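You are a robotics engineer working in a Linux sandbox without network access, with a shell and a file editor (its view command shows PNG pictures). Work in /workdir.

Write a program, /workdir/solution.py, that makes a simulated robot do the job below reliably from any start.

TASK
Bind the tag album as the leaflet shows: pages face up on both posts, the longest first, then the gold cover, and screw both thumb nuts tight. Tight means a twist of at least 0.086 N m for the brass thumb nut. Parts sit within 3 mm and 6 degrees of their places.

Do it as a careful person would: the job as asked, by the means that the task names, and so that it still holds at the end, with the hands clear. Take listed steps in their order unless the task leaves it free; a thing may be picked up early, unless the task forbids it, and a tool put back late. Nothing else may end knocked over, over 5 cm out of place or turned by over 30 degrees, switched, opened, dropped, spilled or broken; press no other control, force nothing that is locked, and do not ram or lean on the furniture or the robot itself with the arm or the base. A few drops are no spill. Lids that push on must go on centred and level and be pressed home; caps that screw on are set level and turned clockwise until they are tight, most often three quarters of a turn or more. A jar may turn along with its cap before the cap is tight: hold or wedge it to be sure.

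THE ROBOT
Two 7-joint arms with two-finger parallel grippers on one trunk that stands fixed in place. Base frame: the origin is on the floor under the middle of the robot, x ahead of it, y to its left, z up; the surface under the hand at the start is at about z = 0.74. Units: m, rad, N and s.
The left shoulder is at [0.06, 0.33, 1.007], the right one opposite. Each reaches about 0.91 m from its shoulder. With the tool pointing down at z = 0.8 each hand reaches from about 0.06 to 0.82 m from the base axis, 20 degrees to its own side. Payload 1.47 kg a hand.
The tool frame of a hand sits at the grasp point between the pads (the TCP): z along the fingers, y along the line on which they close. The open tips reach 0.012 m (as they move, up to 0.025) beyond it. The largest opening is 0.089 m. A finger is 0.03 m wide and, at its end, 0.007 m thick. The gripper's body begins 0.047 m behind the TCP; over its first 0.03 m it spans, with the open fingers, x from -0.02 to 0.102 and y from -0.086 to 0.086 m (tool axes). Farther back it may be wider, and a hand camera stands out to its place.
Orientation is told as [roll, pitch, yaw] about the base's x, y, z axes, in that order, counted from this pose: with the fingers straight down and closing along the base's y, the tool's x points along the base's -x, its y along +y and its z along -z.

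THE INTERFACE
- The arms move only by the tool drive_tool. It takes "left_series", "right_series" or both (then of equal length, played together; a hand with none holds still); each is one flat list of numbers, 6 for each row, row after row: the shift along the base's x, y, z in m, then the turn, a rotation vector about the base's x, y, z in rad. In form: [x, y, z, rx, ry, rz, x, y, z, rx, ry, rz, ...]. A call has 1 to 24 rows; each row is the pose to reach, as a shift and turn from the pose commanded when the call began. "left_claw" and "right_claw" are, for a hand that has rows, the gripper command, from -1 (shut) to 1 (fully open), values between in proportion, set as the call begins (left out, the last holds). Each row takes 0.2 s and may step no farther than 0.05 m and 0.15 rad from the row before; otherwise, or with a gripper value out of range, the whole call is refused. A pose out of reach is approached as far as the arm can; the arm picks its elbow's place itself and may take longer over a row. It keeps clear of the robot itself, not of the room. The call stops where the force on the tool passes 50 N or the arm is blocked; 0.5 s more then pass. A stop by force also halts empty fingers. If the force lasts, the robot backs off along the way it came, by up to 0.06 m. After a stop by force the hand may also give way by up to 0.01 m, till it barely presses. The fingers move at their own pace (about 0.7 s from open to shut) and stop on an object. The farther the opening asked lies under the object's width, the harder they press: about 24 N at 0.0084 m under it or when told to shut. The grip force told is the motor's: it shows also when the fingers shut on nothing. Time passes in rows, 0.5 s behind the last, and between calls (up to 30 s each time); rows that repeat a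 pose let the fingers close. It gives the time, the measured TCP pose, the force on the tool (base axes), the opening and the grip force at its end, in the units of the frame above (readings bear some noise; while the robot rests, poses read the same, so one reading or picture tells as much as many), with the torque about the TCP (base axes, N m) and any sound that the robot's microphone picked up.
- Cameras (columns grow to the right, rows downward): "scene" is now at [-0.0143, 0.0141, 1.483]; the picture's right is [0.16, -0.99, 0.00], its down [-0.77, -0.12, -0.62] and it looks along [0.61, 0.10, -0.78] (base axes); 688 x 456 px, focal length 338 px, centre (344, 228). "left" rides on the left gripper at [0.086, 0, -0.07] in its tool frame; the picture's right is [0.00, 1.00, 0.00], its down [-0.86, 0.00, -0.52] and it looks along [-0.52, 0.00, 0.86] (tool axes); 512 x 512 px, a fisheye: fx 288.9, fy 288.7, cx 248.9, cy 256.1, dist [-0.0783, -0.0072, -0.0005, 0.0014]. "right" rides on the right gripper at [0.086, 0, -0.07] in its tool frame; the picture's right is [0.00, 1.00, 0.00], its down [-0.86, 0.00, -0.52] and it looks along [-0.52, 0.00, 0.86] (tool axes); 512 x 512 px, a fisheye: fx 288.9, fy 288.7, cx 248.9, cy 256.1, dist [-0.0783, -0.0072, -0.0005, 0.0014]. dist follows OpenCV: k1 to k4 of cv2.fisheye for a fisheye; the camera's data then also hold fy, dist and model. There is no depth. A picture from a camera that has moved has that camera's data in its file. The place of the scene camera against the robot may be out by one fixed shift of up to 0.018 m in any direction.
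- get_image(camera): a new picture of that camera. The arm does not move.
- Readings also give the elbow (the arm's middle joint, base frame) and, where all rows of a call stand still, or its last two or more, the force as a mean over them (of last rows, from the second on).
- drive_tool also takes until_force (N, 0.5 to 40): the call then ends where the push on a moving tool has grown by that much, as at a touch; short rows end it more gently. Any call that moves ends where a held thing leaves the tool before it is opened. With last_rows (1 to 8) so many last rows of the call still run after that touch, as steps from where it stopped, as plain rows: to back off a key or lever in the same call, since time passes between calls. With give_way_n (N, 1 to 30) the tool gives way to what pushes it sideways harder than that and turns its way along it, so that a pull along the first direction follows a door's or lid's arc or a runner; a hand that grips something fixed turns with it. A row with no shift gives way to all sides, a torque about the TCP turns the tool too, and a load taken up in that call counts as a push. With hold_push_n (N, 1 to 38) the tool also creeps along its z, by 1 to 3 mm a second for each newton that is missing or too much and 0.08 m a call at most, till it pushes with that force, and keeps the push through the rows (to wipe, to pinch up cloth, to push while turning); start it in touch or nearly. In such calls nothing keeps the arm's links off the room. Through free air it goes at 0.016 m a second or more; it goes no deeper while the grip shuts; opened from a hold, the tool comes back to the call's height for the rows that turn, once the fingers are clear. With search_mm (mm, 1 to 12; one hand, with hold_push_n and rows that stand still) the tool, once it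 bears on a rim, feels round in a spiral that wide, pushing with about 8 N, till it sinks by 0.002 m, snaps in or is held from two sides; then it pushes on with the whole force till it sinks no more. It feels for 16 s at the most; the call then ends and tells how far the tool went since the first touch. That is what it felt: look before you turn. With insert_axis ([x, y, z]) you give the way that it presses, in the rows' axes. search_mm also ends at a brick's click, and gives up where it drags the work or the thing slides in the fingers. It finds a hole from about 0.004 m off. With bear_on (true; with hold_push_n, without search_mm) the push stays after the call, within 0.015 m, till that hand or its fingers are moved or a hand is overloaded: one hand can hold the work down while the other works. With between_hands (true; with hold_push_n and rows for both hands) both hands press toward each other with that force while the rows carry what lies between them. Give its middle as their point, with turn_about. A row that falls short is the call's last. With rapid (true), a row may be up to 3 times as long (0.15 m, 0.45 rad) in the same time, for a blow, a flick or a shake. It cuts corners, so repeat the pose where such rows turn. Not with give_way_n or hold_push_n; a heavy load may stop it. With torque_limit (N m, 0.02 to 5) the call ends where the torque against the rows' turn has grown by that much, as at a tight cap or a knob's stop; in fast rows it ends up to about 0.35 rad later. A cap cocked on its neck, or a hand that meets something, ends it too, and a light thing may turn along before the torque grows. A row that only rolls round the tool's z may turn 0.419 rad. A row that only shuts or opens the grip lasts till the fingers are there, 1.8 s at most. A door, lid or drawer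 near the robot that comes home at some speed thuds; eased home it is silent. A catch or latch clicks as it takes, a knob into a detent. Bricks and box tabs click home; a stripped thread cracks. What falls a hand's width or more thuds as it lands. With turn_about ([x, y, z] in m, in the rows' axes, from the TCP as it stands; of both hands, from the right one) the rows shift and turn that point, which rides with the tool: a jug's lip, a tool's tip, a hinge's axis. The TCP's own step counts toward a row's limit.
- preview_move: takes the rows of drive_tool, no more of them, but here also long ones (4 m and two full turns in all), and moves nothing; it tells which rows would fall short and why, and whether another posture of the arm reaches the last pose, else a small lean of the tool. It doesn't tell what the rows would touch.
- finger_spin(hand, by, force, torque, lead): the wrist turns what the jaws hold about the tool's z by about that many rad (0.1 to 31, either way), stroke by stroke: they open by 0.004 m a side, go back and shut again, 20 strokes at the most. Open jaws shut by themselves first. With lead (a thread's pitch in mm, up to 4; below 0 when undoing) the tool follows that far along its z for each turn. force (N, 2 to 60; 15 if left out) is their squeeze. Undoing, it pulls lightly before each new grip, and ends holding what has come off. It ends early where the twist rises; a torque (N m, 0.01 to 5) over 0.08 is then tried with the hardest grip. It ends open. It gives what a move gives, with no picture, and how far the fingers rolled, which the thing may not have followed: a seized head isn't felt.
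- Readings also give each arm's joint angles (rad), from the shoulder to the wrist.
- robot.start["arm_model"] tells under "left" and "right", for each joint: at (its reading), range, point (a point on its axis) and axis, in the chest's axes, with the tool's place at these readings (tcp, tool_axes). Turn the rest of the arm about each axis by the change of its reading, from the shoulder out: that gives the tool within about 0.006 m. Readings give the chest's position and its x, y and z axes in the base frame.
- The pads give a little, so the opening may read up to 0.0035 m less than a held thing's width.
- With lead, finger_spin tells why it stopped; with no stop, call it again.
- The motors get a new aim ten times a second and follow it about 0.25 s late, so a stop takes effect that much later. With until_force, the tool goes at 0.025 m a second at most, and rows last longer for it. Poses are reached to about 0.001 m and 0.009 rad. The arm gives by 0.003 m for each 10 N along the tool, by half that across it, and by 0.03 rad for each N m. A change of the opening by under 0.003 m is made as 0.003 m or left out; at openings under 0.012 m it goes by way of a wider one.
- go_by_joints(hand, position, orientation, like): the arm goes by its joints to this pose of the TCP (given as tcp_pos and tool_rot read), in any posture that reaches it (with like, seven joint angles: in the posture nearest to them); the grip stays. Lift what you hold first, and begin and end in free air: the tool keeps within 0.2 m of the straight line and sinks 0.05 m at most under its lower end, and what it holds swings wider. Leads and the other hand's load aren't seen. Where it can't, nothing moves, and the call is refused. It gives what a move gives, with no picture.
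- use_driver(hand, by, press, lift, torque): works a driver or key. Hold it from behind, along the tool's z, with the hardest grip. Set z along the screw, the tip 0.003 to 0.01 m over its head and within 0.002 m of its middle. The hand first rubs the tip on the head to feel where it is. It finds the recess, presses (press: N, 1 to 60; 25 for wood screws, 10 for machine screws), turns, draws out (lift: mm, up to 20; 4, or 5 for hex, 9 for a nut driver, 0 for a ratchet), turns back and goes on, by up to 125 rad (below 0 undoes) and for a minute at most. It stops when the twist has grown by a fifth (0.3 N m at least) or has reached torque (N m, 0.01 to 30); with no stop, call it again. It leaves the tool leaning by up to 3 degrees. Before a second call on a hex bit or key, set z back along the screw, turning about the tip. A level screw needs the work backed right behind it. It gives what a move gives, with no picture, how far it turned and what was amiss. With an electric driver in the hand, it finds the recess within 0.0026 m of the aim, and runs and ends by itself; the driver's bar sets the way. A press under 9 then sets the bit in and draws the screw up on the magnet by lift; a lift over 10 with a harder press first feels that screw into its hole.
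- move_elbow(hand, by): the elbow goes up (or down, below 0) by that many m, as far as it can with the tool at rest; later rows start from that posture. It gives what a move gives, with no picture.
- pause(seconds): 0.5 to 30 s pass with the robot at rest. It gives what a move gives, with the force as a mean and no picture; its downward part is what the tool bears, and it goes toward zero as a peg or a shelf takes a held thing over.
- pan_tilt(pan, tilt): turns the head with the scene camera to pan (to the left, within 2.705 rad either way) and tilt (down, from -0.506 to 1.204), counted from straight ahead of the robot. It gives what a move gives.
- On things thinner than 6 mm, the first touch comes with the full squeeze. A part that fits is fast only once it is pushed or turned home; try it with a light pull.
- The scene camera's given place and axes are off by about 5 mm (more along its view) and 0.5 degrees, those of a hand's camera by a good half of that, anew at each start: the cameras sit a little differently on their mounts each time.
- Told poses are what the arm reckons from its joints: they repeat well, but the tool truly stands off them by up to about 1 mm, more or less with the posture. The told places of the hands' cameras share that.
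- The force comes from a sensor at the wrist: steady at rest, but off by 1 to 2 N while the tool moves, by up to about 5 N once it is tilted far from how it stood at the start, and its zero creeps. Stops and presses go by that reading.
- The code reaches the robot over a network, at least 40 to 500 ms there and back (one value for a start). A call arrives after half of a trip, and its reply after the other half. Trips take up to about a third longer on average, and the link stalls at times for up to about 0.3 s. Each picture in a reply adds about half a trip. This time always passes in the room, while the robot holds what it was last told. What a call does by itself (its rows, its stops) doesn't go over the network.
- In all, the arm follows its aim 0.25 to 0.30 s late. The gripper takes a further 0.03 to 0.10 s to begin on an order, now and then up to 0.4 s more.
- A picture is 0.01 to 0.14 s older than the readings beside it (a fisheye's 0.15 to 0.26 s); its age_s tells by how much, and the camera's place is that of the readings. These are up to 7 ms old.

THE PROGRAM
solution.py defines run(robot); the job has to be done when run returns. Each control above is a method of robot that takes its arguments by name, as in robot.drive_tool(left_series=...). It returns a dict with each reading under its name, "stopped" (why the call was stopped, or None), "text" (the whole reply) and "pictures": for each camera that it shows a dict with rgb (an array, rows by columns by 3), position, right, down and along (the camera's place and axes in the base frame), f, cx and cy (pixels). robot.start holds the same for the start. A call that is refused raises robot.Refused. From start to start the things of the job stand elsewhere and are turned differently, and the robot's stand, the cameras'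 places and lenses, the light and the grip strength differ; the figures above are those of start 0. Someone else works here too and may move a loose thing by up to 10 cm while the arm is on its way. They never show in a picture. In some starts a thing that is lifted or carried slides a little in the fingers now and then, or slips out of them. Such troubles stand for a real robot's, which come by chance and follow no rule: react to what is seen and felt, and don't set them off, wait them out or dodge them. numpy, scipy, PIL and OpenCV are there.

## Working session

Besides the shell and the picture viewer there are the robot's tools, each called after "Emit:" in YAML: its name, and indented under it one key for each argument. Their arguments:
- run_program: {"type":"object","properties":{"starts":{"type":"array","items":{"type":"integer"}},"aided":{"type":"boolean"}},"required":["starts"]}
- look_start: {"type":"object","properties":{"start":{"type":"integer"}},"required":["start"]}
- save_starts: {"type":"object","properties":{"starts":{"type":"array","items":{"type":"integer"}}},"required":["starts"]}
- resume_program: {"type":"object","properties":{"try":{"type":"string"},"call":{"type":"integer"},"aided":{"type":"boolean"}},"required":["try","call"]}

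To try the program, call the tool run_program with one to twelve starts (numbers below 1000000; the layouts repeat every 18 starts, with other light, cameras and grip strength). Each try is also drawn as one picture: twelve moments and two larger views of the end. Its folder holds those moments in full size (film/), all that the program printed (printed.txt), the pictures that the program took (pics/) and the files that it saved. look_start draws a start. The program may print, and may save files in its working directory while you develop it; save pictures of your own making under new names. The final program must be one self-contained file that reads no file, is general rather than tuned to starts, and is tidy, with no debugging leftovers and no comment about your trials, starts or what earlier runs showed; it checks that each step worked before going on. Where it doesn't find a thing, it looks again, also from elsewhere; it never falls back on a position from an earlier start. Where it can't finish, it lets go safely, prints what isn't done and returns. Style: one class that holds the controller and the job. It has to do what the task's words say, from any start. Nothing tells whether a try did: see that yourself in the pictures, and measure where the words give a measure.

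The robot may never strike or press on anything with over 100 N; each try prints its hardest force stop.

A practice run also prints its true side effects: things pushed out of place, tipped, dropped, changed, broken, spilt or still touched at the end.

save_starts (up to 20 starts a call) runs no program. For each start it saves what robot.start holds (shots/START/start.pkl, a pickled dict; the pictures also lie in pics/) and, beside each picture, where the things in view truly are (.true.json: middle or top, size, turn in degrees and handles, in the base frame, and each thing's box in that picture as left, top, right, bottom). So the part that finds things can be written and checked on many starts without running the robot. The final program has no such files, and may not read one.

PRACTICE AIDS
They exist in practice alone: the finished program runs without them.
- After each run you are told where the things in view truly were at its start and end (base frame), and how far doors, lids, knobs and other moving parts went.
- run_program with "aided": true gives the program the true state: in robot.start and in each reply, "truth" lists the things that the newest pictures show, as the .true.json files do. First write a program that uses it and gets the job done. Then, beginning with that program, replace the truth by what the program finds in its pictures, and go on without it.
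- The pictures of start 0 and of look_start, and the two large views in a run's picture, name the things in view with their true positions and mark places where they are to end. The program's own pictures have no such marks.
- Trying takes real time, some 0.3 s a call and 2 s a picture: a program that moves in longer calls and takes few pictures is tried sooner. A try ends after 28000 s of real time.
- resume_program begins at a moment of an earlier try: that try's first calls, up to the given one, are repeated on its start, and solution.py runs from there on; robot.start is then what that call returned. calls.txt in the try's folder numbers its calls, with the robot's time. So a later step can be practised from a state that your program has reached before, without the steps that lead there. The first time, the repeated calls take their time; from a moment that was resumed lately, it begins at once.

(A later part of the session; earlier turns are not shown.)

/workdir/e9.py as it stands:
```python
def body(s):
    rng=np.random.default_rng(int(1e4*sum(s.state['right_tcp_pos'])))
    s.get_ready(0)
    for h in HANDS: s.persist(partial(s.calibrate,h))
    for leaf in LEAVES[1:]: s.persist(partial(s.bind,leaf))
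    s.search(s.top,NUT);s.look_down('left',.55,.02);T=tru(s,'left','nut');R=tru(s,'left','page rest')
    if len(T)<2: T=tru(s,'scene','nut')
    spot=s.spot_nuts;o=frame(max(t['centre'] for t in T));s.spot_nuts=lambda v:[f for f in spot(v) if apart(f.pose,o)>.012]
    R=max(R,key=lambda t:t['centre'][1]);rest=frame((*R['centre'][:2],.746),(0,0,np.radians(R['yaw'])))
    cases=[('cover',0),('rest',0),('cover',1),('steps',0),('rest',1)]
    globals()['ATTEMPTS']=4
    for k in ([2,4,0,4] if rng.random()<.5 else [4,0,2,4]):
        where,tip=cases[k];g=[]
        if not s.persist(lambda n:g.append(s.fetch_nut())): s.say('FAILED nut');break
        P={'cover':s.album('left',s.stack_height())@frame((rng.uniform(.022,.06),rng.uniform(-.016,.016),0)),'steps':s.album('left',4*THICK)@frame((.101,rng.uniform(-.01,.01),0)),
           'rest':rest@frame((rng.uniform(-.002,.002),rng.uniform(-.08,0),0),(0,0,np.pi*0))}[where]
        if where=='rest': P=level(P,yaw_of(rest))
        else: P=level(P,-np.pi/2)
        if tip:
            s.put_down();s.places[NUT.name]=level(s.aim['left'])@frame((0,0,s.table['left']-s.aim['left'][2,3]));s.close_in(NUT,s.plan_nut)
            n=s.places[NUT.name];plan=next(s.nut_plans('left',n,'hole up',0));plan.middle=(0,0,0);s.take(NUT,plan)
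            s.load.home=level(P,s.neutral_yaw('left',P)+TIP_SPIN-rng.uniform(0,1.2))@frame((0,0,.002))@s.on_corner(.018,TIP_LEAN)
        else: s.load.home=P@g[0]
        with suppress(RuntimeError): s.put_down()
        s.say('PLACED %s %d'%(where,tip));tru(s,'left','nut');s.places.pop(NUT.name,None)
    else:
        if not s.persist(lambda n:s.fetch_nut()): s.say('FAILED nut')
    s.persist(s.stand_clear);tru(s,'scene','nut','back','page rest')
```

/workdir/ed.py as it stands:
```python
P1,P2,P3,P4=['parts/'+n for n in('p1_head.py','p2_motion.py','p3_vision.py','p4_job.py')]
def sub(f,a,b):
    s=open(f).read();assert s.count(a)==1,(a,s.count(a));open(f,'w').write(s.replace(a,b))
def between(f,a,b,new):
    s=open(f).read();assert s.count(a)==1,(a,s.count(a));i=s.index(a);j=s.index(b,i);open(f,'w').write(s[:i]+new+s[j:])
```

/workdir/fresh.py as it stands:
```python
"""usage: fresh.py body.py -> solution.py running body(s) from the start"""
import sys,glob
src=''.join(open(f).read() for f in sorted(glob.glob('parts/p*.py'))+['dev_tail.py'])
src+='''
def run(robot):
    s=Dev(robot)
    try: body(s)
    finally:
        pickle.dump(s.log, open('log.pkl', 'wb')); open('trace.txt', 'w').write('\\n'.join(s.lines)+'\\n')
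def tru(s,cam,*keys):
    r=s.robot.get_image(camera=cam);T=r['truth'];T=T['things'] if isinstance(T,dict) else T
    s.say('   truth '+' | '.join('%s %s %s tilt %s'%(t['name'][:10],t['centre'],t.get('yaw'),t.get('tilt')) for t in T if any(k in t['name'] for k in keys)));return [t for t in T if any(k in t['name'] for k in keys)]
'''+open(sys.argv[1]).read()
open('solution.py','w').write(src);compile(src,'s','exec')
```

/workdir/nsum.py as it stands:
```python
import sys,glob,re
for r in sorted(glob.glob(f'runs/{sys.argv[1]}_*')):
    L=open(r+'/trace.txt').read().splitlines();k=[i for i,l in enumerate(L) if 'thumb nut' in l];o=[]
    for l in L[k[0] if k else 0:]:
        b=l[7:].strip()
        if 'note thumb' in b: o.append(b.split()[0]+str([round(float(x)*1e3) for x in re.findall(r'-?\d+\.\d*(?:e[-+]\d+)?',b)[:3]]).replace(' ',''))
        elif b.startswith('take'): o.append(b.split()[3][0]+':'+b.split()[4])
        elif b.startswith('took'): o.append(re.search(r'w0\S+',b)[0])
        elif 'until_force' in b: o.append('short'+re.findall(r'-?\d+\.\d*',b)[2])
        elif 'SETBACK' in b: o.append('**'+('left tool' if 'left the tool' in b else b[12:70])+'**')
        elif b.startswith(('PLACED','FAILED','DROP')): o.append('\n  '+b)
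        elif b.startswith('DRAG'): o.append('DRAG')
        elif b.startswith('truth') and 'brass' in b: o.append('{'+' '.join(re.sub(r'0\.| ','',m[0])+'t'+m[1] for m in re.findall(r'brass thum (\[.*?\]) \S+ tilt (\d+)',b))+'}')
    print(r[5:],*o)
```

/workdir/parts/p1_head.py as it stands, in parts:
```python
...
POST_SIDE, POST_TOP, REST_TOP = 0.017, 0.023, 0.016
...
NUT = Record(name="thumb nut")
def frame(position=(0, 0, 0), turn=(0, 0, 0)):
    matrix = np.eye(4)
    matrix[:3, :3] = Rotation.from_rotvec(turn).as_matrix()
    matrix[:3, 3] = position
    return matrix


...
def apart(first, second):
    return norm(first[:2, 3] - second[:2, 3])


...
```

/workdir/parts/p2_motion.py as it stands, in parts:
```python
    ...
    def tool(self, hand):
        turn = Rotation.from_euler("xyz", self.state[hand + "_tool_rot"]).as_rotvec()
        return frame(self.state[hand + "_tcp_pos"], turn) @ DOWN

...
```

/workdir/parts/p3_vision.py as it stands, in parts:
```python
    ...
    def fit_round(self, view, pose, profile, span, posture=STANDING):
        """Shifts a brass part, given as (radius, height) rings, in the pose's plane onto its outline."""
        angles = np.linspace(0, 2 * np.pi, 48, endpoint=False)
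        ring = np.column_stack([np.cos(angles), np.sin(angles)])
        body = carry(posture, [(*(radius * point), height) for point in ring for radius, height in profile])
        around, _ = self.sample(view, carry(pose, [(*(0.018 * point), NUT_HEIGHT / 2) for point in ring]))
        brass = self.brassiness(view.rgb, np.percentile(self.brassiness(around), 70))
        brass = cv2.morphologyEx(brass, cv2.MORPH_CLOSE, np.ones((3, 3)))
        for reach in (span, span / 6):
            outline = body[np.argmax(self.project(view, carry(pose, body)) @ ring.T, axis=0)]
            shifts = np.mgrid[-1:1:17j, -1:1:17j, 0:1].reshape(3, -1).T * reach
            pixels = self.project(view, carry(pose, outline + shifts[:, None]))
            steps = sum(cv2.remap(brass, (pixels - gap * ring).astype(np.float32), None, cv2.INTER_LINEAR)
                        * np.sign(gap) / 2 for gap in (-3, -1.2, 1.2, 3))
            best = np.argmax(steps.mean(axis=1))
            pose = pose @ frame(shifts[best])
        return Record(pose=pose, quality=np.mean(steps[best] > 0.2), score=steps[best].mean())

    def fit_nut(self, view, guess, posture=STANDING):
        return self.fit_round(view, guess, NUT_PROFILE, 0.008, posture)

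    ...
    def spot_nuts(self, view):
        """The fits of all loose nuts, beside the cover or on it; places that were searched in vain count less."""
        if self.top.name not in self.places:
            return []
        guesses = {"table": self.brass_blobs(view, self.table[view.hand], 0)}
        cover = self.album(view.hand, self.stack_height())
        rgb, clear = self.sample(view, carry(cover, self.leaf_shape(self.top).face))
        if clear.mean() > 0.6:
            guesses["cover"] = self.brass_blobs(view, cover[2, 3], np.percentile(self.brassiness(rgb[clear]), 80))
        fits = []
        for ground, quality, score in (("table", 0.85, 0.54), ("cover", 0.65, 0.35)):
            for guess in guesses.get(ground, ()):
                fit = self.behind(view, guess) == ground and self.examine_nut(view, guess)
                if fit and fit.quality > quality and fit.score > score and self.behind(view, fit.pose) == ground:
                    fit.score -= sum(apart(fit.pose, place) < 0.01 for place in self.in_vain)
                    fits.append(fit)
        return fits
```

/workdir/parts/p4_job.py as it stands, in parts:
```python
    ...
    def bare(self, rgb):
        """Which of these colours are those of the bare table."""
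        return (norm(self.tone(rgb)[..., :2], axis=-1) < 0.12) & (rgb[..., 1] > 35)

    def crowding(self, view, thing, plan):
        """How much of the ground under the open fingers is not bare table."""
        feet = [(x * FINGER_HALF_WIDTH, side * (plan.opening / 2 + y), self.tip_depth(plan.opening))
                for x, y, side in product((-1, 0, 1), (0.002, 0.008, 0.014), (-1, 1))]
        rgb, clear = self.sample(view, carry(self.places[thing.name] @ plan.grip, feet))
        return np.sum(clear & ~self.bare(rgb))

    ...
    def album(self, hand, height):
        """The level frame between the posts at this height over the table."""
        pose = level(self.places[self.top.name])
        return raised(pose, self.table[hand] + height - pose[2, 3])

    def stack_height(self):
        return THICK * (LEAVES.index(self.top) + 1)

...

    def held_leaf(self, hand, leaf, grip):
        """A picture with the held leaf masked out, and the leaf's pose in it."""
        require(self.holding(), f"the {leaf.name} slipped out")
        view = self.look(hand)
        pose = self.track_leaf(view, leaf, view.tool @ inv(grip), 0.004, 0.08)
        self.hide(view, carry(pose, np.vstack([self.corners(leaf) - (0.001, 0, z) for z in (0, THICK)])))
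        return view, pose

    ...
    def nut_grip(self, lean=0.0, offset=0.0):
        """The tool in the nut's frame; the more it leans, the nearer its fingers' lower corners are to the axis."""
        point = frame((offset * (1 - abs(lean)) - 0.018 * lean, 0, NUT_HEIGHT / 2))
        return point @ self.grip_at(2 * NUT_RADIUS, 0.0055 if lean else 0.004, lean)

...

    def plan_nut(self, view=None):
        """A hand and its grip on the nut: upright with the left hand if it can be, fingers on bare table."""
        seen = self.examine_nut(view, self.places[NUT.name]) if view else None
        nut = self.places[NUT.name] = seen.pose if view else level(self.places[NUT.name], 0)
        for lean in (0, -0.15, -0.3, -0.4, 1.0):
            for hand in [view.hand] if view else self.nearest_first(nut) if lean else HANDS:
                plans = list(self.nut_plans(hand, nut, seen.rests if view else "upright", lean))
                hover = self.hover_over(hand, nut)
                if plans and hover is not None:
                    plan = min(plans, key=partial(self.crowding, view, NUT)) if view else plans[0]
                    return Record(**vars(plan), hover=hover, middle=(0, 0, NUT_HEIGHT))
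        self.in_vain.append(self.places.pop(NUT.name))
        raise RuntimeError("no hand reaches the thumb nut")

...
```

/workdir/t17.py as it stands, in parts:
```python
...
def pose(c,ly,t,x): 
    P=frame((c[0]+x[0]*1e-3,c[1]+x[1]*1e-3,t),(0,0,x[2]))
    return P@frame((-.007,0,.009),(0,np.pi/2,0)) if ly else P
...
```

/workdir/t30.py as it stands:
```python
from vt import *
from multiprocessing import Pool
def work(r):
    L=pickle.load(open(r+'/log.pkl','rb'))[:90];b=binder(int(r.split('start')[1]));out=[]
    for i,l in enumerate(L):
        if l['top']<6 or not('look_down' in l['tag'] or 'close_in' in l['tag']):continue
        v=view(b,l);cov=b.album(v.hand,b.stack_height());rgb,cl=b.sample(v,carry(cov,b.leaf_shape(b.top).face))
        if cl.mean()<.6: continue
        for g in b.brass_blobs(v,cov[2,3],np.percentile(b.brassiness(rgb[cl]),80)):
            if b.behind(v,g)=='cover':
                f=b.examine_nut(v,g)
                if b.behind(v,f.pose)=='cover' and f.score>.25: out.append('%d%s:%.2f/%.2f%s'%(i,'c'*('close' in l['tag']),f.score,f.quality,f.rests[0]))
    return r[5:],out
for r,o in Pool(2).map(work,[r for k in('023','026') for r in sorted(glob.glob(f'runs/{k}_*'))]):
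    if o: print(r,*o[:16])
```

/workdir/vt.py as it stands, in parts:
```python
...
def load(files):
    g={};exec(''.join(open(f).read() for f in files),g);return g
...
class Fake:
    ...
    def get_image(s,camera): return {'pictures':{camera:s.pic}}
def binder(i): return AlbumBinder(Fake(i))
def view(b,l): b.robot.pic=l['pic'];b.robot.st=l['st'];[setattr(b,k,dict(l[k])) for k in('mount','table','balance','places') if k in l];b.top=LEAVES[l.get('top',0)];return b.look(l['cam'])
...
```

View /workdir/my/show.png

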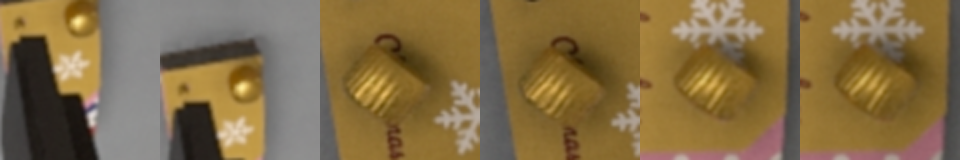

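```bash
cd /workdir && export OMP_NUM_THREADS=1 OPENBLAS_NUM_THREADS=1 && cat > /tmp/e.py <<'EOF'
from ed import *
sub(P3,"clear.mean() > 0.6:","clear.mean() > 0.85:")
sub(P3,'("cover", 0.65, 0.35)','("cover", 0.45, 0.32)')
sub(P3,'''        brass = cv2.morphologyEx(brass, cv2.MORPH_CLOSE, np.ones((3, 3)))
''','')
sub('t30.py',"cl.mean()<.6","cl.mean()<.85")
sub('t30.py',"[:90]","[:200]")
sub('t30.py',"if o: print(r,*o[:16])","if o: print(r,*([x for x in o if 'c' in x] or o)[:16])")
sub('t30.py',"not('look_down' in l['tag'] or","not('look_down' in l['tag'] and i<90 or")
EOF
PYTHONPATH=. python3 /tmp/e.py; python3 t30.py; cat > t32.py <<'EOF'
from vt import *
Old=load(sorted(glob.glob('parts_v3/p*.py')))['AlbumBinder'];D=[];N=[]
for C in (Old,AlbumBinder): C.trace=lambda *a:None
for r in sorted(glob.glob('runs/023_*')):
    n=int(r.split('start')[1]);B=[Old(Fake(n)),binder(n)]
    for l in pickle.load(open(r+'/log.pkl','rb')):
        o=[]
        if 'held_leaf' in l['tag'] and 0<l['top']<6 and l['st'][l['cam']+'_tcp_pos'][2]>.785:
            for b in B:
                v=view(b,l);face=b.album(v.hand,b.stack_height());fr=POST_TOP-b.stack_height();pr=((.0026,.002),(.0026,fr-.002),(.0017,fr))
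                o.append([b.fit_round(v,face@frame((0,s*POST_SIDE,0)),pr,.002).pose[:2,3] for s in(-1,1)])
            D.append(np.abs(np.subtract(*o)).max()*1e3)
        if 'set_nut' in l['tag']:
            for b in B: v=view(b,l);o.append(b.fit_nut(v,v.tool@inv(b.nut_grip())))
            N.append((apart(o[0].pose,o[1].pose)*1e3,o[0].score,o[1].score))
print('posts',len(D),np.sort(D)[-8:]);print('carried',len(N),np.max(N,0),np.min(N,0))
EOF
python3 t32.py; python3 fresh.py e9.py
```

```text
026_start12 52c:0.45/0.77l 64c:0.46/0.77l 68c:0.48/0.75l 72c:0.42/0.56l 84c:0.51/0.77l 107c:0.46/0.67l 119c:0.48/0.77l 123c:0.51/0.77l 127c:0.39/0.69l 131c:0.52/0.79l 143c:0.43/0.65l 155c:0.44/0.75l 167c:0.49/0.75l 171c:0.44/0.58l 175c:0.43/0.73l 187c:0.40/0.96l
026_start5 60c:0.34/0.48l 83c:0.35/0.52l 95c:0.39/0.83l 129c:0.37/0.67l 152c:0.44/0.71l 175c:0.41/0.90l 187c:0.43/0.71l
posts 60 [0.   0.   0.04 0.04 0.04 0.05 0.06 0.07]
carried 22 [0.17 0.62 0.65] [0.   0.55 0.57]
```

Emit:
run_program:
  starts: [0,3,5,12]
  aided: true

```text
start 0: the program ran to its end; ended at 551 s after 317 calls; force stops 0; side effects: none; picture: runs/027_start0/film.png
truly, at the start (base frame, m): album back middle [0.605, 0.097, 0.751], turned -59.0 degrees; red album page middle [0.541, -0.122, 0.757], turned -98.0 degrees; green album page middle [0.719, 0.261, 0.757], turned -88.0 degrees; white album page middle [0.547, 0.254, 0.757], turned -88.0 degrees; blue album page middle [0.712, -0.145, 0.757], turned -98.0 degrees; pink album page middle [0.633, 0.257, 0.757], turned -88.0 degrees; gold album cover middle [0.626, -0.133, 0.757], turned -98.0 degrees; brass thumb nut middle [0.39, 0.074, 0.747], turned 51.0 degrees; brass thumb nut middle [0.642, -0.026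, 0.747], turned 168.0 degrees; page rest middle [0.633, 0.257, 0.748], turned -88.0 degrees; white joy topper middle [0.555, -0.29, 0.765], turned -90.0 degrees; page rest middle [0.626, -0.133, 0.748], turned -98.0 degrees; rainbow trimmings board middle [0.64, -0.29, 0.751], turned -90.0 degrees; silver jewel middle [0.63, -0.33, 0.765], turned -90.0 degrees; thick rainbow tag middle [0.705, -0.257, 0.763], turned -90.0 degrees; berry sprig middle [0.685, -0.33, 0.765], turned -90.0 degrees
truly, at the end (base frame, m): album back middle [0.605, 0.097, 0.751], turned -59.0 degrees; red album page middle [0.603, 0.101, 0.744], turned -59.0 degrees; green album page middle [0.6, 0.106, 0.746], turned -59.0 degrees; white album page middle [0.597, 0.111, 0.749], turned -59.0 degrees; blue album page middle [0.595, 0.115, 0.751], turned -59.0 degrees; pink album page middle [0.592, 0.12, 0.754], turned -59.0 degrees; gold album cover middle [0.589, 0.124, 0.756], turned -59.0 degrees; brass thumb nut middle [0.593, 0.248, 0.755], turned 124.0 degrees; brass thumb nut middle [0.642, -0.026, 0.747], turned 168.0 degrees; white joy topper middle [0.555, -0.29, 0.765], turned -90.0 degrees; silver jewel middle [0.63, -0.33, 0.765], turned -90.0 degrees; page rest middle [0.636, 0.254, 0.748], turned -86.0 degrees; rainbow trimmings board middle [0.64, -0.29, 0.751], turned -90.0 degrees; berry sprig middle [0.685, -0.33, 0.765], turned -90.0 degrees; burgundy trimmings board middle [0.64, -0.66, 0.751], turned -90.0 degrees; sample card middle [0.735, -0.475, 0.745], turned -90.0 degrees
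Setback: the left arm was stopped: stopped in row 2 (left hand): the held thing left the tool; the commanded pose is now the measured one.
Setback: the left arm was stopped: stopped in row 3 (left hand): the held thing left the tool; the commanded pose is now the measured one.
Setback: the left arm was stopped: stopped in row 3 (left hand): the held thing left the tool; the commanded pose is now the measured one.
Setback: the left arm was stopped: stopped in row 3 (left hand): the held thing left the tool; the commanded pose is now the measured one.

start 3: the program ran to its end; ended at 986 s after 490 calls; force stops 0; side effects: none; picture: runs/027_start3/film.png
truly, at the start (base frame, m): album back middle [0.585, 0.019, 0.751], turned -102.0 degrees; red album page middle [0.55, -0.173, 0.757], turned -95.0 degrees; green album page middle [0.651, 0.189, 0.757], turned -82.0 degrees; white album page middle [0.481, 0.166, 0.757], turned -82.0 degrees; blue album page middle [0.721, -0.187, 0.757], turned -95.0 degrees; pink album page middle [0.566, 0.177, 0.757], turned -82.0 degrees; gold album cover middle [0.636, -0.18, 0.757], turned -95.0 degrees; brass thumb nut middle [0.667, 0.06, 0.747], turned 154.0 degrees; brass thumb nut middle [0.513, 0.029, 0.747], turned -119.0 degrees; white joy topper middle [0.555, -0.34, 0.765], turned -90.0 degrees; page rest middle [0.566, 0.177, 0.748], turned -82.0 degrees; page rest middle [0.636, -0.18, 0.748], turned -95.0 degrees; rainbow trimmings board middle [0.64, -0.34, 0.751], turned -90.0 degrees; thick rainbow tag middle [0.705, -0.307, 0.763], turned -90.0 degrees; berry sprig middle [0.685, -0.379, 0.765], turned -90.0 degrees
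truly, at the end (base frame, m): album back middle [0.586, 0.019, 0.751], turned -102.0 degrees; red album page middle [0.587, 0.023, 0.744], turned -102.0 degrees; green album page middle [0.588, 0.029, 0.746], turned -102.0 degrees; white album page middle [0.589, 0.035, 0.749], turned -102.0 degrees; blue album page middle [0.591, 0.04, 0.751], turned -102.0 degrees; pink album page middle [0.591, 0.045, 0.754], turned -102.0 degrees; gold album cover middle [0.593, 0.051, 0.756], turned -102.0 degrees; brass thumb nut middle [0.667, 0.06, 0.747], turned 154.0 degrees; brass thumb nut middle [0.497, 0.056, 0.747], turned 61.0 degrees; white joy topper middle [0.555, -0.34, 0.765], turned -90.0 degrees; silver jewel middle [0.63, -0.38, 0.765], turned -90.0 degrees; rainbow trimmings board middle [0.64, -0.34, 0.751], turned -90.0 degrees; page rest middle [0.553, 0.162, 0.748], turned -83.0 degrees; berry sprig middle [0.685, -0.379, 0.765], turned -90.0 degrees; thick rainbow tag middle [0.705, -0.307, 0.763], turned -90.0 degrees; fir sprig middle [0.74, -0.378, 0.765], turned -90.0 degrees
Setback: the left arm was stopped: stopped in row 4 (left hand): the held thing left the tool; the commanded pose is now the measured one.

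start 5: the program ran to its end; ended at 675 s after 394 calls; force stops 0; side effects: none; picture: runs/027_start5/film.png
truly, at the start (base frame, m): album back middle [0.61, 0.007, 0.751], turned -82.0 degrees; red album page middle [0.446, -0.172, 0.757], turned -91.0 degrees; green album page middle [0.704, 0.182, 0.757], turned -92.0 degrees; white album page middle [0.532, 0.188, 0.757], turned -92.0 degrees; blue album page middle [0.618, -0.176, 0.757], turned -91.0 degrees; pink album page middle [0.618, 0.185, 0.757], turned -92.0 degrees; gold album cover middle [0.532, -0.174, 0.757], turned -91.0 degrees; brass thumb nut middle [0.771, 0.042, 0.747], turned -113.0 degrees; brass thumb nut middle [0.505, 0.031, 0.747], turned -162.0 degrees; page rest middle [0.532, -0.174, 0.748], turned -91.0 degrees; white joy topper middle [0.555, -0.34, 0.765], turned -90.0 degrees; rainbow trimmings board middle [0.64, -0.34, 0.751], turned -90.0 degrees; thick rainbow tag middle [0.705, -0.307, 0.763], turned -90.0 degrees; berry sprig middle [0.685, -0.379, 0.765], turned -90.0 degrees; page rest middle [0.618, 0.185, 0.748], turned -92.0 degrees; fir sprig middle [0.74, -0.378, 0.765], turned -90.0 degrees
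truly, at the end (base frame, m): album back middle [0.61, 0.007, 0.751], turned -82.0 degrees; red album page middle [0.61, 0.012, 0.744], turned -82.0 degrees; green album page middle [0.609, 0.018, 0.746], turned -82.0 degrees; white album page middle [0.608, 0.023, 0.749], turned -82.0 degrees; blue album page middle [0.608, 0.029, 0.751], turned -82.0 degrees; pink album page middle [0.607, 0.034, 0.754], turned -82.0 degrees; gold album cover middle [0.606, 0.039, 0.756], turned -82.0 degrees; brass thumb nut middle [0.771, 0.042, 0.747], turned -113.0 degrees; brass thumb nut middle [0.543, 0.185, 0.755], turned -50.0 degrees; white joy topper middle [0.555, -0.34, 0.765], turned -90.0 degrees; silver jewel middle [0.63, -0.38, 0.765], turned -90.0 degrees; rainbow trimmings board middle [0.64, -0.34, 0.751], turned -90.0 degrees; berry sprig middle [0.685, -0.379, 0.765], turned -90.0 degrees; page rest middle [0.532, -0.174, 0.748], turned -91.0 degrees; page rest middle [0.624, 0.179, 0.748], turned -91.0 degrees; thick rainbow tag middle [0.705, -0.307, 0.763], turned -90.0 degrees
Setback: the left arm was stopped: stopped in row 3 (left hand): the held thing left the tool; the commanded pose is now the measured one.
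Setback: the left arm was stopped: stopped in row 3 (left hand): the held thing left the tool; the commanded pose is now the measured one.
Setback: the left arm was stopped: stopped in row 2 (left hand): the held thing left the tool; the commanded pose is now the measured one.
Setback: the left arm was stopped: stopped in row 3 (left hand): the held thing left the tool; the commanded pose is now the measured one.

start 12: the program ran to its end; ended at 638 s after 328 calls; force stops 0; side effects: none; picture: runs/027_start12/film.png
truly, at the start (base frame, m): album back middle [0.539, 0.061, 0.751], turned -90.0 degrees; red album page middle [0.416, -0.087, 0.757], turned -111.0 degrees; green album page middle [0.683, 0.226, 0.757], turned -91.0 degrees; white album page middle [0.511, 0.23, 0.757], turned -91.0 degrees; blue album page middle [0.576, -0.149, 0.757], turned -111.0 degrees; pink album page middle [0.597, 0.228, 0.757], turned -91.0 degrees; gold album cover middle [0.496, -0.118, 0.757], turned -111.0 degrees; brass thumb nut middle [0.611, -0.006, 0.747], turned 180.0 degrees; brass thumb nut middle [0.401, 0.128, 0.747], turned -55.0 degrees; thick rainbow tag middle [0.655, -0.257, 0.763], turned -90.0 degrees; white joy topper middle [0.505, -0.29, 0.765], turned -90.0 degrees; rainbow trimmings board middle [0.59, -0.29, 0.751], turned -90.0 degrees; silver jewel middle [0.58, -0.33, 0.765], turned -90.0 degrees; berry sprig middle [0.635, -0.329, 0.765], turned -90.0 degrees; page rest middle [0.496, -0.118, 0.748], turned -111.0 degrees; fir sprig middle [0.69, -0.328, 0.765], turned -90.0 degrees
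truly, at the end (base frame, m): album back middle [0.539, 0.061, 0.751], turned -90.0 degrees; red album page middle [0.539, 0.066, 0.744], turned -90.0 degrees; green album page middle [0.539, 0.072, 0.746], turned -90.0 degrees; white album page middle [0.54, 0.076, 0.749], turned -90.0 degrees; blue album page middle [0.539, 0.082, 0.751], turned -90.0 degrees; pink album page middle [0.539, 0.088, 0.754], turned -90.0 degrees; gold album cover middle [0.539, 0.093, 0.756], turned -90.0 degrees; brass thumb nut middle [0.611, -0.006, 0.747], turned 180.0 degrees; brass thumb nut middle [0.596, 0.222, 0.755], turned -50.0 degrees; white joy topper middle [0.505, -0.29, 0.765], turned -90.0 degrees; silver jewel middle [0.58, -0.33, 0.765], turned -90.0 degrees; rainbow trimmings board middle [0.59, -0.29, 0.751], turned -90.0 degrees; berry sprig middle [0.635, -0.329, 0.765], turned -90.0 degrees; page rest middle [0.595, 0.229, 0.748], turned -91.0 degrees; burgundy trimmings board middle [0.59, -0.66, 0.751], turned -90.0 degrees; sample card middle [0.685, -0.475, 0.745], turned -90.0 degrees
Setback: the left arm was stopped: stopped in row 3 (left hand): the held thing left the tool; the commanded pose is now the measured one.
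Setback: the left arm was stopped: stopped in row 2 (left hand): the held thing left the tool; the commanded pose is now the measured one.
Setback: the left arm was stopped: stopped in row 3 (left hand): the held thing left the tool; the commanded pose is now the measured one.
Setback: the left arm was stopped: stopped in row 3 (left hand): the held thing left the tool; the commanded pose is now the measured one.
```

```bash
cd /workdir && python3 nsum.py 027
```

```text
027_start0 #41[642,-26,740] {[39,074,747]t0 [642,-026,747]t0} #43[] #46[388,74,740] #47[390,74,740] l:screw w0.0180 #48[389,74,740] l:tip w0.0180 
  PLACED rest 1 {[586,255,755]t85 [642,-026,747]t0} #51[587,254,740] #52[586,254,740] l:tip short-13.2 w0.0156 **left tool** #55[590,249,740] #56[588,248,740] l:tip short-13.4 w0.0163 **left tool** #59[590,250,740] #60[590,250,740] l:tip short-13.3 w0.0163 **left tool** #63[592,249,740] #64[591,248,740] l:tip short-13.2 w0.0156 **left tool** 
  FAILED nut {[593,248,755]t90 [642,-026,747]t0}
027_start12 #41[612,-6,740] {[611,-006,747]t0 [401,128,747]t0} #43[] #46[400,128,740] #47[401,128,740] l:screw w0.0175 short-0.3 #48[401,129,740] l:tip w0.0175 short-0.8 
  PLACED rest 1 {[611,-006,747]t0 [592,223,755]t90} #51[593,222,740] #52[592,223,740] l:tip short-12.7 w0.0163 **left tool** #55[596,219,740] #56[594,220,740] l:tip short-13.7 w0.0161 **left tool** #59[596,220,740] #60[595,221,740] l:tip short-12.8 w0.0163 **left tool** #63[596,220,740] #64[595,220,740] l:tip short-13.2 w0.0156 **left tool** 
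  FAILED nut {[611,-006,747]t0 [596,222,755]t90}
027_start3 #41[668,60,740] {[667,06,747]t0 [513,029,747]t0} #43[513,29,740] #44[513,29,740] l:screw w0.0175 #45[513,29,740] l:tip w0.0175 
  PLACED rest 1 {[667,06,747]t0 [506,172,785]t81} #48[493,164,740] #49[495,161,740] l:tip short-13.5 w0.0182 short-7.5 #50[530,80,740] l:tip w0.0175 #51[499,62,740] l:tip w0.0175 #52[496,65,740] l:screw w0.0182 
  PLACED cover 0 {[667,06,747]t0 [588,027,764]t0} #55[587,27,757] #56[587,27,757] l:shift w0.0182 #57[530,89,740] l:screw w0.0182 #58[531,89,740] l:tip w0.0175 
  PLACED cover 1 {[667,06,747]t0 [571,029,766]t90} #61[571,29,757] #62[572,29,757] l:shift w0.0139 #63[530,90,740] l:tip w0.0175 #64[500,67,740] l:tip w0.0182 #65[496,65,740] l:tip w0.0175 #66[498,65,740] l:screw w0.0175 #67[498,65,740] l:tip w0.0175 
  PLACED rest 1 {[667,06,747]t0 [499,167,755]t90} #70[498,164,740] #71[500,166,740] l:tip short-13.2 w0.0165 #72[] #75[497,163,740] #76[498,165,740] l:tip short-13.1 w0.0165 **left tool** #79[526,129,740] #80[527,134,740] l:tip short-3.4 w0.0175 #81[498,47,740] l:tip w0.0182 #82[495,53,740] l:tip w0.0182 #83[494,56,740] l:tip w0.0175 #84[497,56,740] l:screw w0.0175 {[667,06,747]t0 [497,056,747]t0}
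027_start5 #41[771,42,739] {[771,042,747]t0 [505,031,747]t0} #43[] #46[504,30,739] #47[504,30,739] l:screw w0.0175 short-0.4 #48[505,30,739] l:tip w0.0175 
  PLACED cover 1 {[771,042,747]t0 [597,038,766]t85} #51[597,38,757] #52[598,38,757] l:shift w0.0144 #53[535,50,739] l:tip w0.0179 #54[502,58,739] l:tip w0.0179 #55[505,60,739] l:tip w0.0175 #56[501,62,739] l:screw w0.0175 #57[501,62,739] l:tip w0.0175 
  PLACED rest 1 {[771,042,747]t0 [538,184,755]t90} #60[538,186,739] #61[538,183,739] l:tip short-13.6 w0.0160 **left tool** #64[536,187,739] #65[536,188,739] l:tip short-13.5 w0.0163 **left tool** #68[548,180,739] #69[547,178,739] l:tip short-13.4 w0.0160 **left tool** #72[546,181,739] #73[546,182,739] l:tip short-13.6 w0.0163 **left tool** 
  FAILED nut {[771,042,747]t0 [543,185,755]t90}
```

```bash
cd /workdir; cat > /tmp/e.py <<'EOF'
from ed import *
sub(P4,"plan = min(plans, key=partial(self.crowding, view, NUT)) if view else plans[0]","plan = min(plans, key=partial(self.awkwardness, view)) if view else plans[0]")
sub(P4,'''    def plan_nut(self''','''    def awkwardness(self, view, plan):
        """Ranks grips on a nut by their crowding; fingers that both stay high hold a lying one only by its ends."""
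        crowding = self.crowding(view, NUT, plan)
        return (0, crowding) if crowding <= 0.5 else (1, plan.width)

    def plan_nut(self''')
sub(P4,'''"""How much of the ground under''','''"""What share of the ground under''')
sub(P4,"return np.sum(clear & ~self.bare(rgb))","return np.mean(clear & ~self.bare(rgb))")
sub('e9.py',"([2,4,0,4] if rng.random()<.5 else [4,0,2,4])","[4,1,4]")
sub('e9.py',"rng.uniform(-.08,0)","rng.uniform(-.06,0.02)")
EOF
PYTHONPATH=. python3 /tmp/e.py; python3 fresh.py e9.py
```

```text
(no output)
```

Emit:
run_program:
  starts: [0,5,12]
  aided: true

```text
start 0: the program ran to its end; ended at 699 s after 385 calls; force stops 0; side effects: none; picture: runs/028_start0/film.png
truly, at the start (base frame, m): album back middle [0.605, 0.097, 0.751], turned -59.0 degrees; red album page middle [0.541, -0.122, 0.757], turned -98.0 degrees; green album page middle [0.719, 0.261, 0.757], turned -88.0 degrees; white album page middle [0.547, 0.254, 0.757], turned -88.0 degrees; blue album page middle [0.712, -0.145, 0.757], turned -98.0 degrees; pink album page middle [0.633, 0.257, 0.757], turned -88.0 degrees; gold album cover middle [0.626, -0.133, 0.757], turned -98.0 degrees; brass thumb nut middle [0.39, 0.074, 0.747], turned 51.0 degrees; brass thumb nut middle [0.642, -0.026, 0.747], turned 168.0 degrees; page rest middle [0.633, 0.257, 0.748], turned -88.0 degrees; white joy topper middle [0.555, -0.29, 0.765], turned -90.0 degrees; page rest middle [0.626, -0.133, 0.748], turned -98.0 degrees; rainbow trimmings board middle [0.64, -0.29, 0.751], turned -90.0 degrees; silver jewel middle [0.63, -0.33, 0.765], turned -90.0 degrees; thick rainbow tag middle [0.705, -0.257, 0.763], turned -90.0 degrees; berry sprig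 middle [0.685, -0.33, 0.765], turned -90.0 degrees
truly, at the end (base frame, m): album back middle [0.605, 0.097, 0.751], turned -59.0 degrees; red album page middle [0.602, 0.101, 0.744], turned -59.0 degrees; green album page middle [0.6, 0.106, 0.746], turned -59.0 degrees; white album page middle [0.597, 0.11, 0.749], turned -59.0 degrees; blue album page middle [0.594, 0.116, 0.751], turned -59.0 degrees; pink album page middle [0.592, 0.12, 0.754], turned -59.0 degrees; gold album cover middle [0.589, 0.125, 0.756], turned -59.0 degrees; brass thumb nut middle [0.584, 0.258, 0.753], turned 87.0 degrees; brass thumb nut middle [0.642, -0.026, 0.747], turned 168.0 degrees; white joy topper middle [0.555, -0.29, 0.765], turned -90.0 degrees; silver jewel middle [0.63, -0.33, 0.765], turned -90.0 degrees; page rest middle [0.64, 0.255, 0.748], turned -88.0 degrees; rainbow trimmings board middle [0.64, -0.29, 0.751], turned -90.0 degrees; berry sprig middle [0.685, -0.33, 0.765], turned -90.0 degrees; burgundy trimmings board middle [0.64, -0.66, 0.751], turned -90.0 degrees; sample card middle [0.735, -0.475, 0.745], turned -90.0 degrees
Setback: the grasp missed.
Setback: the grasp missed.
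Setback: the grasp missed.
Setback: the grasp missed.

start 5: the program ran to its end; ended at 647 s after 374 calls; force stops 0; side effects: none; picture: runs/028_start5/film.png
truly, at the start (base frame, m): album back middle [0.61, 0.007, 0.751], turned -82.0 degrees; red album page middle [0.446, -0.172, 0.757], turned -91.0 degrees; green album page middle [0.704, 0.182, 0.757], turned -92.0 degrees; white album page middle [0.532, 0.188, 0.757], turned -92.0 degrees; blue album page middle [0.618, -0.176, 0.757], turned -91.0 degrees; pink album page middle [0.618, 0.185, 0.757], turned -92.0 degrees; gold album cover middle [0.532, -0.174, 0.757], turned -91.0 degrees; brass thumb nut middle [0.771, 0.042, 0.747], turned -113.0 degrees; brass thumb nut middle [0.505, 0.031, 0.747], turned -162.0 degrees; page rest middle [0.532, -0.174, 0.748], turned -91.0 degrees; white joy topper middle [0.555, -0.34, 0.765], turned -90.0 degrees; rainbow trimmings board middle [0.64, -0.34, 0.751], turned -90.0 degrees; thick rainbow tag middle [0.705, -0.307, 0.763], turned -90.0 degrees; berry sprig middle [0.685, -0.379, 0.765], turned -90.0 degrees; page rest middle [0.618, 0.185, 0.748], turned -92.0 degrees; fir sprig middle [0.74, -0.378, 0.765], turned -90.0 degrees
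truly, at the end (base frame, m): album back middle [0.61, 0.007, 0.751], turned -82.0 degrees; red album page middle [0.61, 0.013, 0.744], turned -82.0 degrees; green album page middle [0.609, 0.018, 0.746], turned -82.0 degrees; white album page middle [0.609, 0.024, 0.749], turned -82.0 degrees; blue album page middle [0.607, 0.029, 0.751], turned -83.0 degrees; pink album page middle [0.607, 0.035, 0.754], turned -82.0 degrees; gold album cover middle [0.606, 0.04, 0.756], turned -82.0 degrees; brass thumb nut middle [0.771, 0.042, 0.747], turned -113.0 degrees; brass thumb nut middle [0.612, 0.176, 0.753], turned -95.0 degrees; white joy topper middle [0.555, -0.34, 0.765], turned -90.0 degrees; silver jewel middle [0.63, -0.38, 0.765], turned -90.0 degrees; rainbow trimmings board middle [0.64, -0.34, 0.751], turned -90.0 degrees; berry sprig middle [0.685, -0.379, 0.765], turned -90.0 degrees; page rest middle [0.532, -0.174, 0.748], turned -91.0 degrees; page rest middle [0.629, 0.179, 0.748], turned -92.0 degrees; thick rainbow tag middle [0.705, -0.307, 0.763], turned -90.0 degrees
Setback: the grasp missed.
Setback: the grasp missed.
Setback: the grasp missed.
Setback: the grasp missed.

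start 12: the program ran to its end; ended at 712 s after 369 calls; force stops 0; side effects: album rest a tipped; album nut on the floor; album rest a is still touched; picture: runs/028_start12/film.png
truly, at the start (base frame, m): album back middle [0.539, 0.061, 0.751], turned -90.0 degrees; red album page middle [0.416, -0.087, 0.757], turned -111.0 degrees; green album page middle [0.683, 0.226, 0.757], turned -91.0 degrees; white album page middle [0.511, 0.23, 0.757], turned -91.0 degrees; blue album page middle [0.576, -0.149, 0.757], turned -111.0 degrees; pink album page middle [0.597, 0.228, 0.757], turned -91.0 degrees; gold album cover middle [0.496, -0.118, 0.757], turned -111.0 degrees; brass thumb nut middle [0.611, -0.006, 0.747], turned 180.0 degrees; brass thumb nut middle [0.401, 0.128, 0.747], turned -55.0 degrees; thick rainbow tag middle [0.655, -0.257, 0.763], turned -90.0 degrees; white joy topper middle [0.505, -0.29, 0.765], turned -90.0 degrees; rainbow trimmings board middle [0.59, -0.29, 0.751], turned -90.0 degrees; silver jewel middle [0.58, -0.33, 0.765], turned -90.0 degrees; berry sprig middle [0.635, -0.329, 0.765], turned -90.0 degrees; page rest middle [0.496, -0.118, 0.748], turned -111.0 degrees; fir sprig middle [0.69, -0.328, 0.765], turned -90.0 degrees
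truly, at the end (base frame, m): album back middle [0.539, 0.061, 0.751], turned -90.0 degrees; red album page middle [0.54, 0.066, 0.744], turned -90.0 degrees; green album page middle [0.539, 0.071, 0.746], turned -90.0 degrees; white album page middle [0.54, 0.077, 0.749], turned -90.0 degrees; blue album page middle [0.54, 0.082, 0.751], turned -90.0 degrees; pink album page middle [0.54, 0.088, 0.754], turned -90.0 degrees; gold album cover middle [0.54, 0.093, 0.756], turned -90.0 degrees; brass thumb nut middle [0.611, -0.006, 0.747], turned 180.0 degrees; page rest middle [0.401, 0.373, 0.887], turned -1.0 degrees; white joy topper middle [0.505, -0.29, 0.765], turned -90.0 degrees; silver jewel middle [0.58, -0.33, 0.765], turned -90.0 degrees; rainbow trimmings board middle [0.59, -0.29, 0.751], turned -90.0 degrees; berry sprig middle [0.635, -0.329, 0.765], turned -90.0 degrees; burgundy trimmings board middle [0.59, -0.66, 0.751], turned -90.0 degrees; sample card middle [0.685, -0.475, 0.745], turned -90.0 degrees; fir sprig middle [0.69, -0.328, 0.765], turned -90.0 degrees
Setback: not found: thumb nut.
Setback: not found: thumb nut.
Setback: not found: thumb nut.
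Setback: not found: thumb nut.
```

```bash
cd /workdir && python3 nsum.py 028
```

```text
028_start0 #41[642,-26,740] {[39,074,747]t0 [642,-026,747]t0} #43[] #46[389,74,740] #47[390,74,740] l:screw w0.0180 #48[389,74,740] l:tip w0.0177 short-0.2 
  PLACED rest 1 {[615,256,755]t85 [642,-026,747]t0} #51[617,255,740] #52[615,255,740] l:shift short-12.9 w0.0143 short-7.4 #53[505,161,740] l:tip w0.0180 #54[471,142,740] l:tip w0.0180 #55[474,144,740] l:tip w0.0180 #56[476,148,740] l:screw w0.0177 
  PLACED rest 0 {[577,255,753]t0 [642,-026,747]t0} #59[576,254,740] #60[577,254,740] l:shift short-12.9 **the grasp missed** #63[580,252,740] #64[580,252,740] l:shift short-12.9 **the grasp missed** #67[581,251,740] #68[581,250,740] short-11. DRAG #69[582,257,740] l:shift short-13.1 **the grasp missed** #72[583,257,740] #73[583,257,740] l:shift short-13.2 **the grasp missed** 
  FAILED nut {[584,258,753]t0 [642,-026,747]t0}
028_start12 #41[611,-6,740] {[611,-006,747]t0 [401,128,747]t0} #43[] #46[400,128,740] #47[401,128,740] l:screw w0.0175 #48[402,128,740] l:tip w0.0175 
  PLACED rest 1 {[611,-006,747]t0 [593,225,787]t90} #51[] #59[] **not found: thumb nut** #62[] #70[] **not found: thumb nut** #73[] #81[] **not found: thumb nut** #84[] #92[] **not found: thumb nut** 
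  FAILED nut {[611,-006,747]t0}
028_start5 #41[770,42,740] {[771,042,747]t0 [505,031,747]t0} #43[] #46[504,30,740] #47[504,30,740] l:screw w0.0175 #48[504,30,740] l:tip w0.0175 
  PLACED rest 1 {[771,042,747]t0 [524,138,749]t90} #51[522,137,740] #52[523,137,740] l:tip short-3.6 w0.0175 #53[510,55,740] l:tip w0.0179 #54[507,45,740] l:tip w0.0175 #55[511,49,740] l:screw w0.0179 
  PLACED rest 0 {[771,042,747]t0 [606,185,753]t0} #58[607,182,740] #59[606,183,740] l:shift short-13.4 **the grasp missed** #62[608,182,740] #63[607,183,740] l:shift short-13.6 **the grasp missed** #66[609,181,740] #67[608,182,740] short-11.1 DRAG #68[610,175,740] l:shift short-13.3 **the grasp missed** #71[611,173,740] #72[610,175,740] l:shift short-13.4 **the grasp missed** 
  FAILED nut {[771,042,747]t0 [612,176,753]t0}
```

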